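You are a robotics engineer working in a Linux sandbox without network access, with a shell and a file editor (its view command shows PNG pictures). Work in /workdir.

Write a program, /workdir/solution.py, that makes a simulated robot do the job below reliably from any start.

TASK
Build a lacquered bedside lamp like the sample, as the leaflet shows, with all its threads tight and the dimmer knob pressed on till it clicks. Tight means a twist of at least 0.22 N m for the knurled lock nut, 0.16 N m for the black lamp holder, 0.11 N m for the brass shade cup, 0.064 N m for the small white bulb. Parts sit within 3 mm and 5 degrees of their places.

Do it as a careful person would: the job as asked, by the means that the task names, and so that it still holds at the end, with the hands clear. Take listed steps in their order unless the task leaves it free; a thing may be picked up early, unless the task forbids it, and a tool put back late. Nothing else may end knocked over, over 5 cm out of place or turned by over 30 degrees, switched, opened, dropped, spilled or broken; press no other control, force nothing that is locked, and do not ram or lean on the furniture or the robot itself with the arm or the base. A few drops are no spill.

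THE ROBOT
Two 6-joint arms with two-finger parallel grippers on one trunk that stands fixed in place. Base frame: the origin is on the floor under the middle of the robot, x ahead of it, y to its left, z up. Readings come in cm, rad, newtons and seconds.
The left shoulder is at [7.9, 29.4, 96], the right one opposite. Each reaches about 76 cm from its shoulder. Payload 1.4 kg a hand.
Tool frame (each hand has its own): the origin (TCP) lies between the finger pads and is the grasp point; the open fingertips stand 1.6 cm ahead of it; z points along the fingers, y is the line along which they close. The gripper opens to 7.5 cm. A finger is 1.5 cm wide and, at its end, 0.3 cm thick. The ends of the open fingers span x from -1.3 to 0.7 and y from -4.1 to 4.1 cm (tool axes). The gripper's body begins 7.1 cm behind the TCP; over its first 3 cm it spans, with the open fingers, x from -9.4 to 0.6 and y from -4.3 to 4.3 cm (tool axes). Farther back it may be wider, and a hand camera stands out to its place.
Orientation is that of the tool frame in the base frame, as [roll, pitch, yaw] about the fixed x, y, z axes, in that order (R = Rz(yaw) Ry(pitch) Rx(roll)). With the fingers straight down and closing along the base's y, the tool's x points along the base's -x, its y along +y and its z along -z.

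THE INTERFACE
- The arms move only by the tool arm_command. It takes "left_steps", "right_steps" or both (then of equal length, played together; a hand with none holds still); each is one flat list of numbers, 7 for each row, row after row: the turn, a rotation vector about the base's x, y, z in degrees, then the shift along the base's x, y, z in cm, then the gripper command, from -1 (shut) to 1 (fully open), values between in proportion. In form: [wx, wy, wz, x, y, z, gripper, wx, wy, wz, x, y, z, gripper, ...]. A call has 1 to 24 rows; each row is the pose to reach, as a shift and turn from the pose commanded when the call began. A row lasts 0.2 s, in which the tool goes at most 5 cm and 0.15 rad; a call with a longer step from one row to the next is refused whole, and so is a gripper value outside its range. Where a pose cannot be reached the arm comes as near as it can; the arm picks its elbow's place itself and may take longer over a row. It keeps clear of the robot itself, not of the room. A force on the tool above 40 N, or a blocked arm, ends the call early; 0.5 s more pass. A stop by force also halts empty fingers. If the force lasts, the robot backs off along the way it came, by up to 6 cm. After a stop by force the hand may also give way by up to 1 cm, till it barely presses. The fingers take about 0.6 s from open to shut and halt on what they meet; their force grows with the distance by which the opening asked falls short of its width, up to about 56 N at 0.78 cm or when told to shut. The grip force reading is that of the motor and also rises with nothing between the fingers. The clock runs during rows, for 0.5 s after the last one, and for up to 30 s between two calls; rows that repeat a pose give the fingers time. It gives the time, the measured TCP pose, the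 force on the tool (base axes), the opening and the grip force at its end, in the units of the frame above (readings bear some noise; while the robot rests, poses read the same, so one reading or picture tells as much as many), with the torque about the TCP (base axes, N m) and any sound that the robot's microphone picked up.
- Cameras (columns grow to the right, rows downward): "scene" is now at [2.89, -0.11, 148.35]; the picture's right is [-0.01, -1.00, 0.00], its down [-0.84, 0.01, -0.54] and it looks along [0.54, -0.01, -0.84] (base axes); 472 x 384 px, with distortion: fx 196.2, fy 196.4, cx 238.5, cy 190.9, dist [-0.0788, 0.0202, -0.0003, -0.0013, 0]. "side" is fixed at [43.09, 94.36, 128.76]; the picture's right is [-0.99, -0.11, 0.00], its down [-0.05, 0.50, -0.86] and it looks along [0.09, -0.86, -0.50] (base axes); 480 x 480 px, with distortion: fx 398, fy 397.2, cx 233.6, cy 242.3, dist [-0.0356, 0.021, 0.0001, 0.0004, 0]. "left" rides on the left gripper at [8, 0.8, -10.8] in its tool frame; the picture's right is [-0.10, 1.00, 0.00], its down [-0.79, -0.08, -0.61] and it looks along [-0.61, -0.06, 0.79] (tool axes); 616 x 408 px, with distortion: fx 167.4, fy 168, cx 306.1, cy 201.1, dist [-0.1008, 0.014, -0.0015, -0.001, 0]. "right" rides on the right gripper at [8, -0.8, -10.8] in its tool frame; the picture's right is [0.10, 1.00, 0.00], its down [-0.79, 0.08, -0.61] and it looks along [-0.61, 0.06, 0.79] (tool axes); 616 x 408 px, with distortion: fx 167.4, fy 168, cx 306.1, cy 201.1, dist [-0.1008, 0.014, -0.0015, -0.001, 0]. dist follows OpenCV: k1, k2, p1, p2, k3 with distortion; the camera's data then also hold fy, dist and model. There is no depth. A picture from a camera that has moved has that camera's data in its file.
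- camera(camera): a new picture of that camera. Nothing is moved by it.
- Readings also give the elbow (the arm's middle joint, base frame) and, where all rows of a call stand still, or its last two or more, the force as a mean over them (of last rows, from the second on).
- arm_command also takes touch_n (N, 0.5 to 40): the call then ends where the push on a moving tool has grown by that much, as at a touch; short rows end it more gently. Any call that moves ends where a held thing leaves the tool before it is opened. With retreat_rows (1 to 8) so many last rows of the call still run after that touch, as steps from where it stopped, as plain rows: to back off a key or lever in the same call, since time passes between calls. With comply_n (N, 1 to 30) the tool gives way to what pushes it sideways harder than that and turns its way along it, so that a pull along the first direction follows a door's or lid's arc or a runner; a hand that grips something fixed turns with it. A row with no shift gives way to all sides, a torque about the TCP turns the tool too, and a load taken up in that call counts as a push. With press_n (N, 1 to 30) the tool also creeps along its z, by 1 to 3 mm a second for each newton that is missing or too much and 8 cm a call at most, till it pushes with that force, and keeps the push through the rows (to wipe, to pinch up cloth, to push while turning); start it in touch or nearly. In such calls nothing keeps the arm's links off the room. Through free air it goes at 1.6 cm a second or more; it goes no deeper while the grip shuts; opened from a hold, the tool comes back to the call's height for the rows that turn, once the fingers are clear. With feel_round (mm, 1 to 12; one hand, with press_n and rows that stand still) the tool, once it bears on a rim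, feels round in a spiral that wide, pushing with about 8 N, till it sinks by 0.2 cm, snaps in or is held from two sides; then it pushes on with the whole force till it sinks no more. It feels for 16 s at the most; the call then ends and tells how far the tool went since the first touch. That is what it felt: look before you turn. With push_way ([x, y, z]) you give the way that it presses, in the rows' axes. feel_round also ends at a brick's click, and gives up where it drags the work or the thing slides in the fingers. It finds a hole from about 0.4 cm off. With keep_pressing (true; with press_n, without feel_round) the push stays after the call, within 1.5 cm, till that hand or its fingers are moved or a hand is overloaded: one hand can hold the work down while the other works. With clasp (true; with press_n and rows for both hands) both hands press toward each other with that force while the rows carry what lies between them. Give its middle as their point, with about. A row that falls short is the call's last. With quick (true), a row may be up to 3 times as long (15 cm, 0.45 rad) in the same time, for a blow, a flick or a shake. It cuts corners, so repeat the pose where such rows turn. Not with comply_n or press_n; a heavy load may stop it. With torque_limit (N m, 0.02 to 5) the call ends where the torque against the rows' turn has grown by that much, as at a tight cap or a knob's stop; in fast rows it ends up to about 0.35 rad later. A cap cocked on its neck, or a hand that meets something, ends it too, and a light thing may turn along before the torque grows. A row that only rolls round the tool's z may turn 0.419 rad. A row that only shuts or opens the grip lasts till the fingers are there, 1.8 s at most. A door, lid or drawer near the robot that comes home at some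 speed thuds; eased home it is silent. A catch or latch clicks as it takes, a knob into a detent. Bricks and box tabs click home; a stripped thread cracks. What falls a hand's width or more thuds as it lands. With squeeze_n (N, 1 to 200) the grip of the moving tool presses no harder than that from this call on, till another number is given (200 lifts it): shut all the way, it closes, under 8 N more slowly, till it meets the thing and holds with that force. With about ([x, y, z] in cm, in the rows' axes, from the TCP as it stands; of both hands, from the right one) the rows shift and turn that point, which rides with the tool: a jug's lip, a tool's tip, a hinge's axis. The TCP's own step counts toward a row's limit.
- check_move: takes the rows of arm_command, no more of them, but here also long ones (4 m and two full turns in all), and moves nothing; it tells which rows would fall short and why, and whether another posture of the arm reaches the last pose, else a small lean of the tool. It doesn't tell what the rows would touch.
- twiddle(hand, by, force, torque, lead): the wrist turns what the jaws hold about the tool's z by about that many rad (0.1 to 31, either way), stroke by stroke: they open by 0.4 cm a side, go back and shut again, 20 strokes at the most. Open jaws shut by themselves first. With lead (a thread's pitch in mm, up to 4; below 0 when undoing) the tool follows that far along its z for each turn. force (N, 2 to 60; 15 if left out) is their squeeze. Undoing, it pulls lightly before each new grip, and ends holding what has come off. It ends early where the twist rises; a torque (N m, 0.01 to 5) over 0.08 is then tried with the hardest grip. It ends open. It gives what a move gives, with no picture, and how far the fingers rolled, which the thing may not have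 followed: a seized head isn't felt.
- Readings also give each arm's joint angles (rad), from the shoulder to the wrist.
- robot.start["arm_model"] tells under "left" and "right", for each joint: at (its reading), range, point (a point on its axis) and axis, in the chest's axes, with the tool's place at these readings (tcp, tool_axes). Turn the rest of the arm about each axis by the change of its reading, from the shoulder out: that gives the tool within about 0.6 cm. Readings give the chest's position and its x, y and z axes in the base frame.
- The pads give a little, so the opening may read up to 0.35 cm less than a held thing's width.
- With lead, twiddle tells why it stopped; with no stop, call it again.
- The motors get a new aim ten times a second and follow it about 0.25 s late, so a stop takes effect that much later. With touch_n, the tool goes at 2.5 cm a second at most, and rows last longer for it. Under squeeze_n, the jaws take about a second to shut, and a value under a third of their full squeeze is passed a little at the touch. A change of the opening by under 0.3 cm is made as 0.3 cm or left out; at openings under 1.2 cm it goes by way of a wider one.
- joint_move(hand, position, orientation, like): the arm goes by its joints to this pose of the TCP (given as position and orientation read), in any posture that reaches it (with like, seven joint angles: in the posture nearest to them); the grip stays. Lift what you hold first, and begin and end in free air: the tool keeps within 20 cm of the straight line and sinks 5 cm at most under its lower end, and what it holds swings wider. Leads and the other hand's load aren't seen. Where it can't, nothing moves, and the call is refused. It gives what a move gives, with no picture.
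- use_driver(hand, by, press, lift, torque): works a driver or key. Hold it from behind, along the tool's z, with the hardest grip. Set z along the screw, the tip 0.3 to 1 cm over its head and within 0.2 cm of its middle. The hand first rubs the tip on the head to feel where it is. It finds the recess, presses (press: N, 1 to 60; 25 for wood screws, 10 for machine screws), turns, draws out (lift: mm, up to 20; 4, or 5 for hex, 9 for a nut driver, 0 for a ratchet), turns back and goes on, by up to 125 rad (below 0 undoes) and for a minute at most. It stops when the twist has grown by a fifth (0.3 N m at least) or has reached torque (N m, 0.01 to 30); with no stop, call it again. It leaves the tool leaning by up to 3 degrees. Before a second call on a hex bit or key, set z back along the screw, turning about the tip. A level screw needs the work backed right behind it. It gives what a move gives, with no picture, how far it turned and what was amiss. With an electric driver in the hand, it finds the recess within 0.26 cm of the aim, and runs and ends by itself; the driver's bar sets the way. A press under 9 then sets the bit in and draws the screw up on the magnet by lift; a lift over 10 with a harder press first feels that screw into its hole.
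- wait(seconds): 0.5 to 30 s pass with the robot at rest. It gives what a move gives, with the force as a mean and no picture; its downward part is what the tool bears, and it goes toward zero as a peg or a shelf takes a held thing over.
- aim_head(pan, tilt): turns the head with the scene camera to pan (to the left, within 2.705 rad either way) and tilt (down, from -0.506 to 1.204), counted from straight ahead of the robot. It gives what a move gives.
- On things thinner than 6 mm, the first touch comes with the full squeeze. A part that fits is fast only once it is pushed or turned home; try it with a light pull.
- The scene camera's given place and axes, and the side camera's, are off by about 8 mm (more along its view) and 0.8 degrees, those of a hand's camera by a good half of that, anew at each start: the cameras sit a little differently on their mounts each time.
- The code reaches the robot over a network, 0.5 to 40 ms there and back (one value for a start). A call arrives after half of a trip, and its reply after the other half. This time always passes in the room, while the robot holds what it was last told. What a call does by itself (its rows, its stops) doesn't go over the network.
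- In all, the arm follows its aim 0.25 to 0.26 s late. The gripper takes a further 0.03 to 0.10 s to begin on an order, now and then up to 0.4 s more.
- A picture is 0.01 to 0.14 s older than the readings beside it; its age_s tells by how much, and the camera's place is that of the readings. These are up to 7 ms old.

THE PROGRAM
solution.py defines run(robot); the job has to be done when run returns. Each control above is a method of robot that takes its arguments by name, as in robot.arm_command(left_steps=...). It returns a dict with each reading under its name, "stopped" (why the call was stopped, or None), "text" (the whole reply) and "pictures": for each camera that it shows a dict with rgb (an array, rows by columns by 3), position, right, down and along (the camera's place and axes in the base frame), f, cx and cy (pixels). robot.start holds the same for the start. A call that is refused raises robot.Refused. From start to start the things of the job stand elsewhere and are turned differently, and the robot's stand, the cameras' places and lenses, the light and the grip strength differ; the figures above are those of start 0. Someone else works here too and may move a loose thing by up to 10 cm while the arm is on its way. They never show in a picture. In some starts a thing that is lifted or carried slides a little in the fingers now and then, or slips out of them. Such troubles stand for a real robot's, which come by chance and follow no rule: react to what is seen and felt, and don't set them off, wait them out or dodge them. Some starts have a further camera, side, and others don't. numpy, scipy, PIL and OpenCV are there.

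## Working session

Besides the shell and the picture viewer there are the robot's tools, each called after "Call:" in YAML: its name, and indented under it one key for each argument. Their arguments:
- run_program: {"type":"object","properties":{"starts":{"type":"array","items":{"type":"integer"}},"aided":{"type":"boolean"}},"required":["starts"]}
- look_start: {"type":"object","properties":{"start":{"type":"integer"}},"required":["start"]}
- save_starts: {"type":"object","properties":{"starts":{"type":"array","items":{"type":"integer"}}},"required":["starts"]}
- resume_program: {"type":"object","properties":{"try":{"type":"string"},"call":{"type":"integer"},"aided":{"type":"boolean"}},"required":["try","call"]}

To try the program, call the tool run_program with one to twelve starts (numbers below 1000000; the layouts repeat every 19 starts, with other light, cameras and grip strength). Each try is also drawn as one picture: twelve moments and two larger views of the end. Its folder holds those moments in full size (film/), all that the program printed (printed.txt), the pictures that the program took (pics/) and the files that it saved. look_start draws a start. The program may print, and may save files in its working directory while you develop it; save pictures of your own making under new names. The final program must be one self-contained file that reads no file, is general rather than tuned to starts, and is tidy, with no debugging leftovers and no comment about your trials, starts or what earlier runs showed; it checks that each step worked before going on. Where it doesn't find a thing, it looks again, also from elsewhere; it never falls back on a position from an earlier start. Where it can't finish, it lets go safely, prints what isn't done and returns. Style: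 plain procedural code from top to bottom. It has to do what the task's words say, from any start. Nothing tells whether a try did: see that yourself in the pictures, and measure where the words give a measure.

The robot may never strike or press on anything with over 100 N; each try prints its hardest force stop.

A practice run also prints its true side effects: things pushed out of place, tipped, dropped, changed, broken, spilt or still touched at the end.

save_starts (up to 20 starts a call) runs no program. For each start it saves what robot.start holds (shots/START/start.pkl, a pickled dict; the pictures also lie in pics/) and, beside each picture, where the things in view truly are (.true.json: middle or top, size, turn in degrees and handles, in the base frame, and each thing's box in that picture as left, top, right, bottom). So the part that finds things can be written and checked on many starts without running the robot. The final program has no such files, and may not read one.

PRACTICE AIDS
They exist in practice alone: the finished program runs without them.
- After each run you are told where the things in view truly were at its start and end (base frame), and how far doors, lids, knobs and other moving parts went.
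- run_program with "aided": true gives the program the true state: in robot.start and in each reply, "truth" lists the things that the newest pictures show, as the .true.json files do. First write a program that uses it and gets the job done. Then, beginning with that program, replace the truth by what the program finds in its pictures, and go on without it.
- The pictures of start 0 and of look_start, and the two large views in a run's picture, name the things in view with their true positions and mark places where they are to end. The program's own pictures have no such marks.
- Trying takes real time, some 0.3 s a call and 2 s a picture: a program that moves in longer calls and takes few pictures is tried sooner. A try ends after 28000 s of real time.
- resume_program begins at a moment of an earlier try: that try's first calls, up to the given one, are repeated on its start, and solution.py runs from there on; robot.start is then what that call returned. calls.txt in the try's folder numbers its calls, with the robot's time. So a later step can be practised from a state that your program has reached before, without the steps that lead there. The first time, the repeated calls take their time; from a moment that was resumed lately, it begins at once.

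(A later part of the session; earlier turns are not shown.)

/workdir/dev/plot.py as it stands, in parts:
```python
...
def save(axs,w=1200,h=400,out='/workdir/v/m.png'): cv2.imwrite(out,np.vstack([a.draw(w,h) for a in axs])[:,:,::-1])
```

View /workdir/dev/ends037.png

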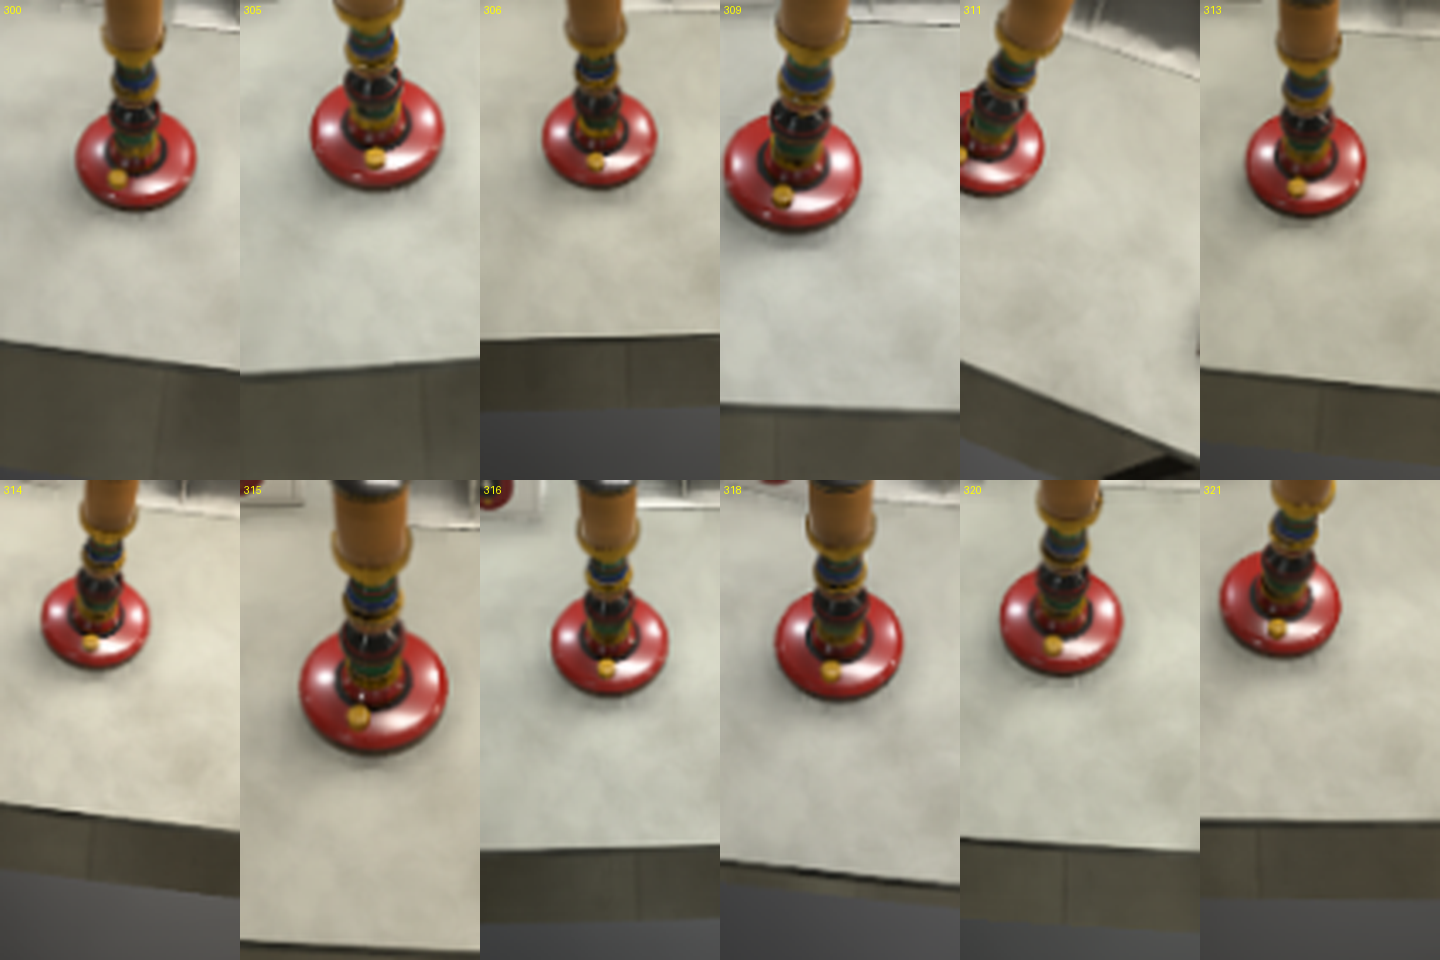

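```bash
cd /workdir && python3 - <<'E'
from PIL import Image, ImageDraw
import glob, os
fs=sorted(glob.glob('runs/037_start305/pics/*.png'), key=lambda f:int(os.path.basename(f).split('_')[0]))
fs=[f for f in fs if int(os.path.basename(f).split('_')[0])>950]
print([os.path.basename(f) for f in fs])
fs=fs[:20]
W=Image.new('RGB',(4*400,5*265))
for k,f in enumerate(fs):
    im=Image.open(f).convert('RGB').rotate(180).resize((400,265),Image.LANCZOS)
    ImageDraw.Draw(im).text((4,4),os.path.basename(f),fill=(255,255,0)); W.paste(im,(400*(k%4),265*(k//4)))
W.save('dev/bulb305.png')
im=Image.open('runs/037_start305/film/11_1830s.png'); print(im.size)
E
```

```text
['952_left.png', '957_left.png', '962_left.png', '967_left.png', '972_left.png', '978_left.png', '989_left.png', '1006_left.png', '1008_right.png', '1010_right.png', '1016_right.png', '1023_left.png', '1024_right.png', '1040_left.png', '1041_right.png', '1043_right.png', '1045_right.png', '1051_right.png', '1057_left.png', '1058_right.png', '1065_left.png', '1066_right.png', '1069_left.png', '1071_left.png', '1074_right.png', '1076_right.png', '1079_right.png', '1081_right.png', '1086_right.png', '1094_left.png', '1095_right.png']
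(640, 400)
```

View /workdir/dev/bulb305.png

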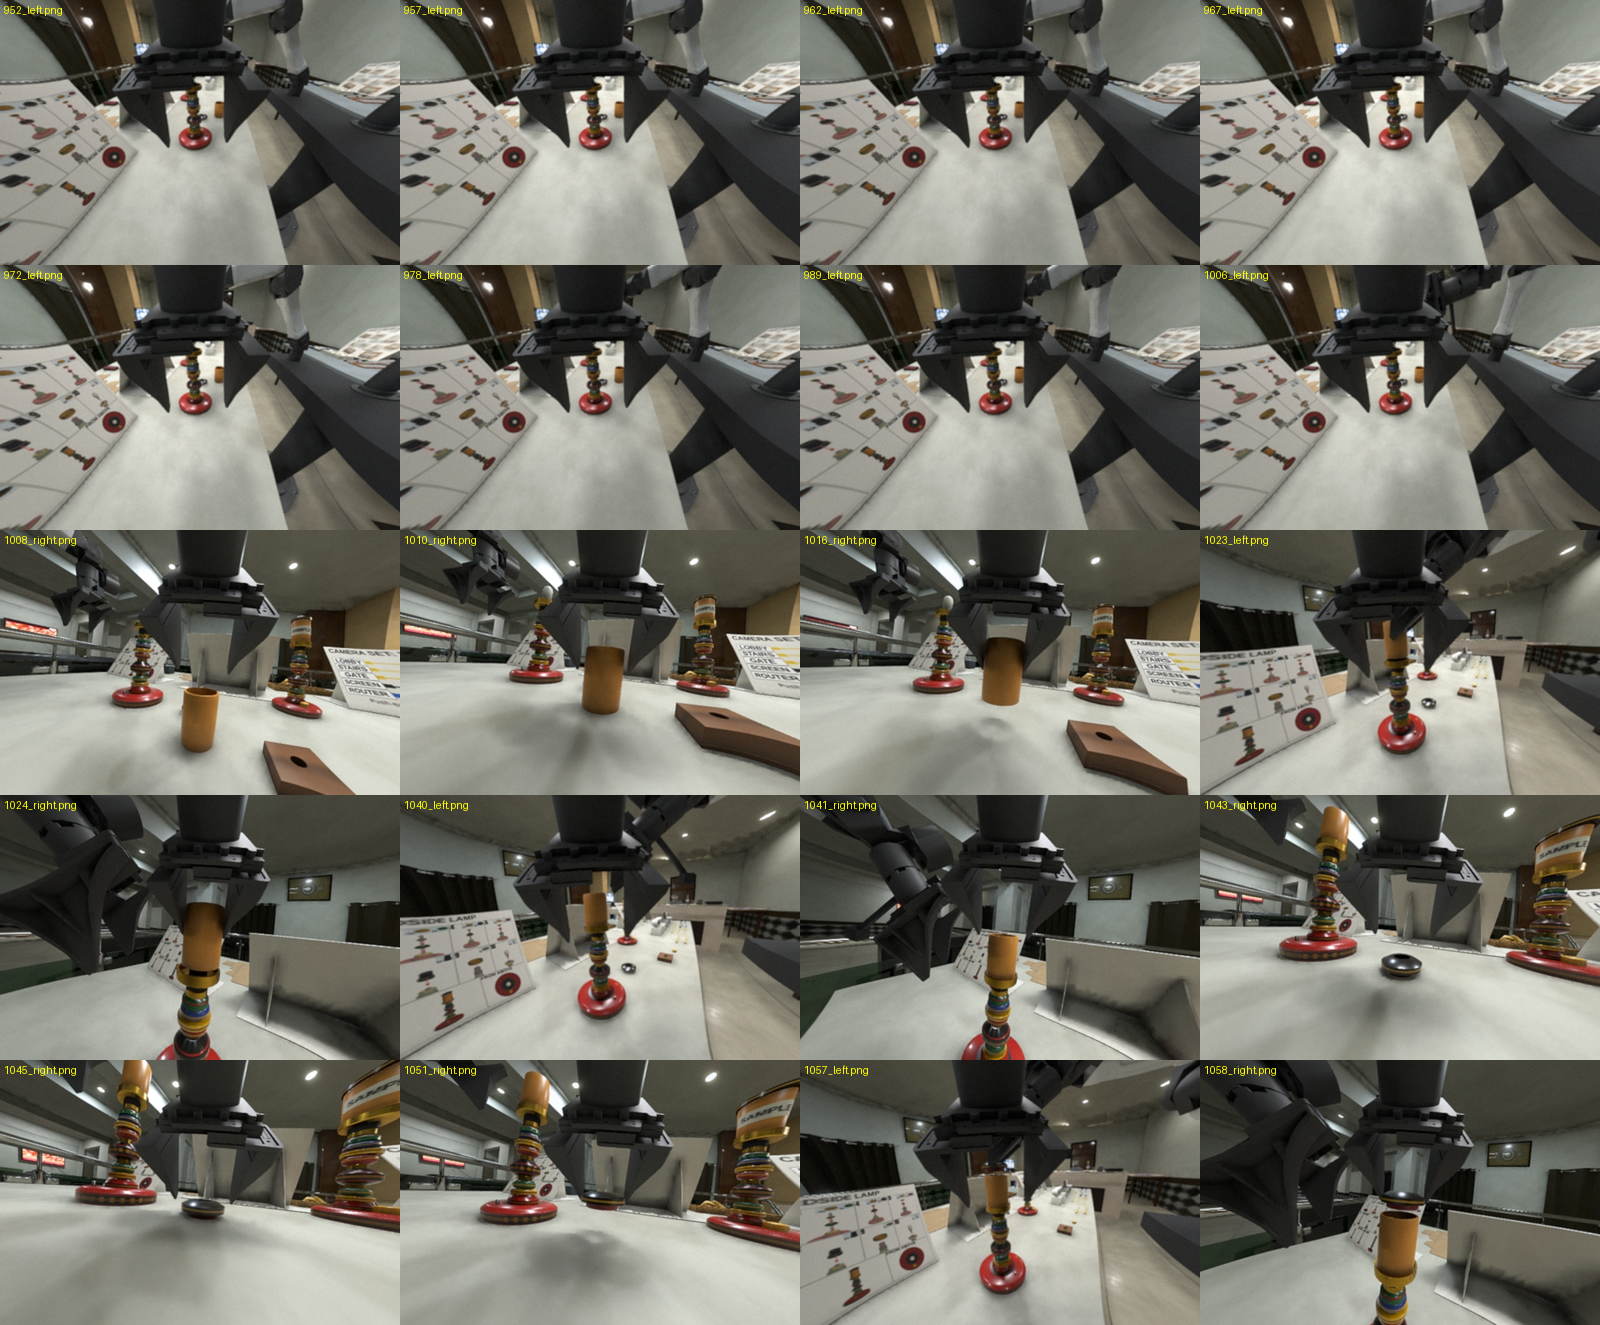

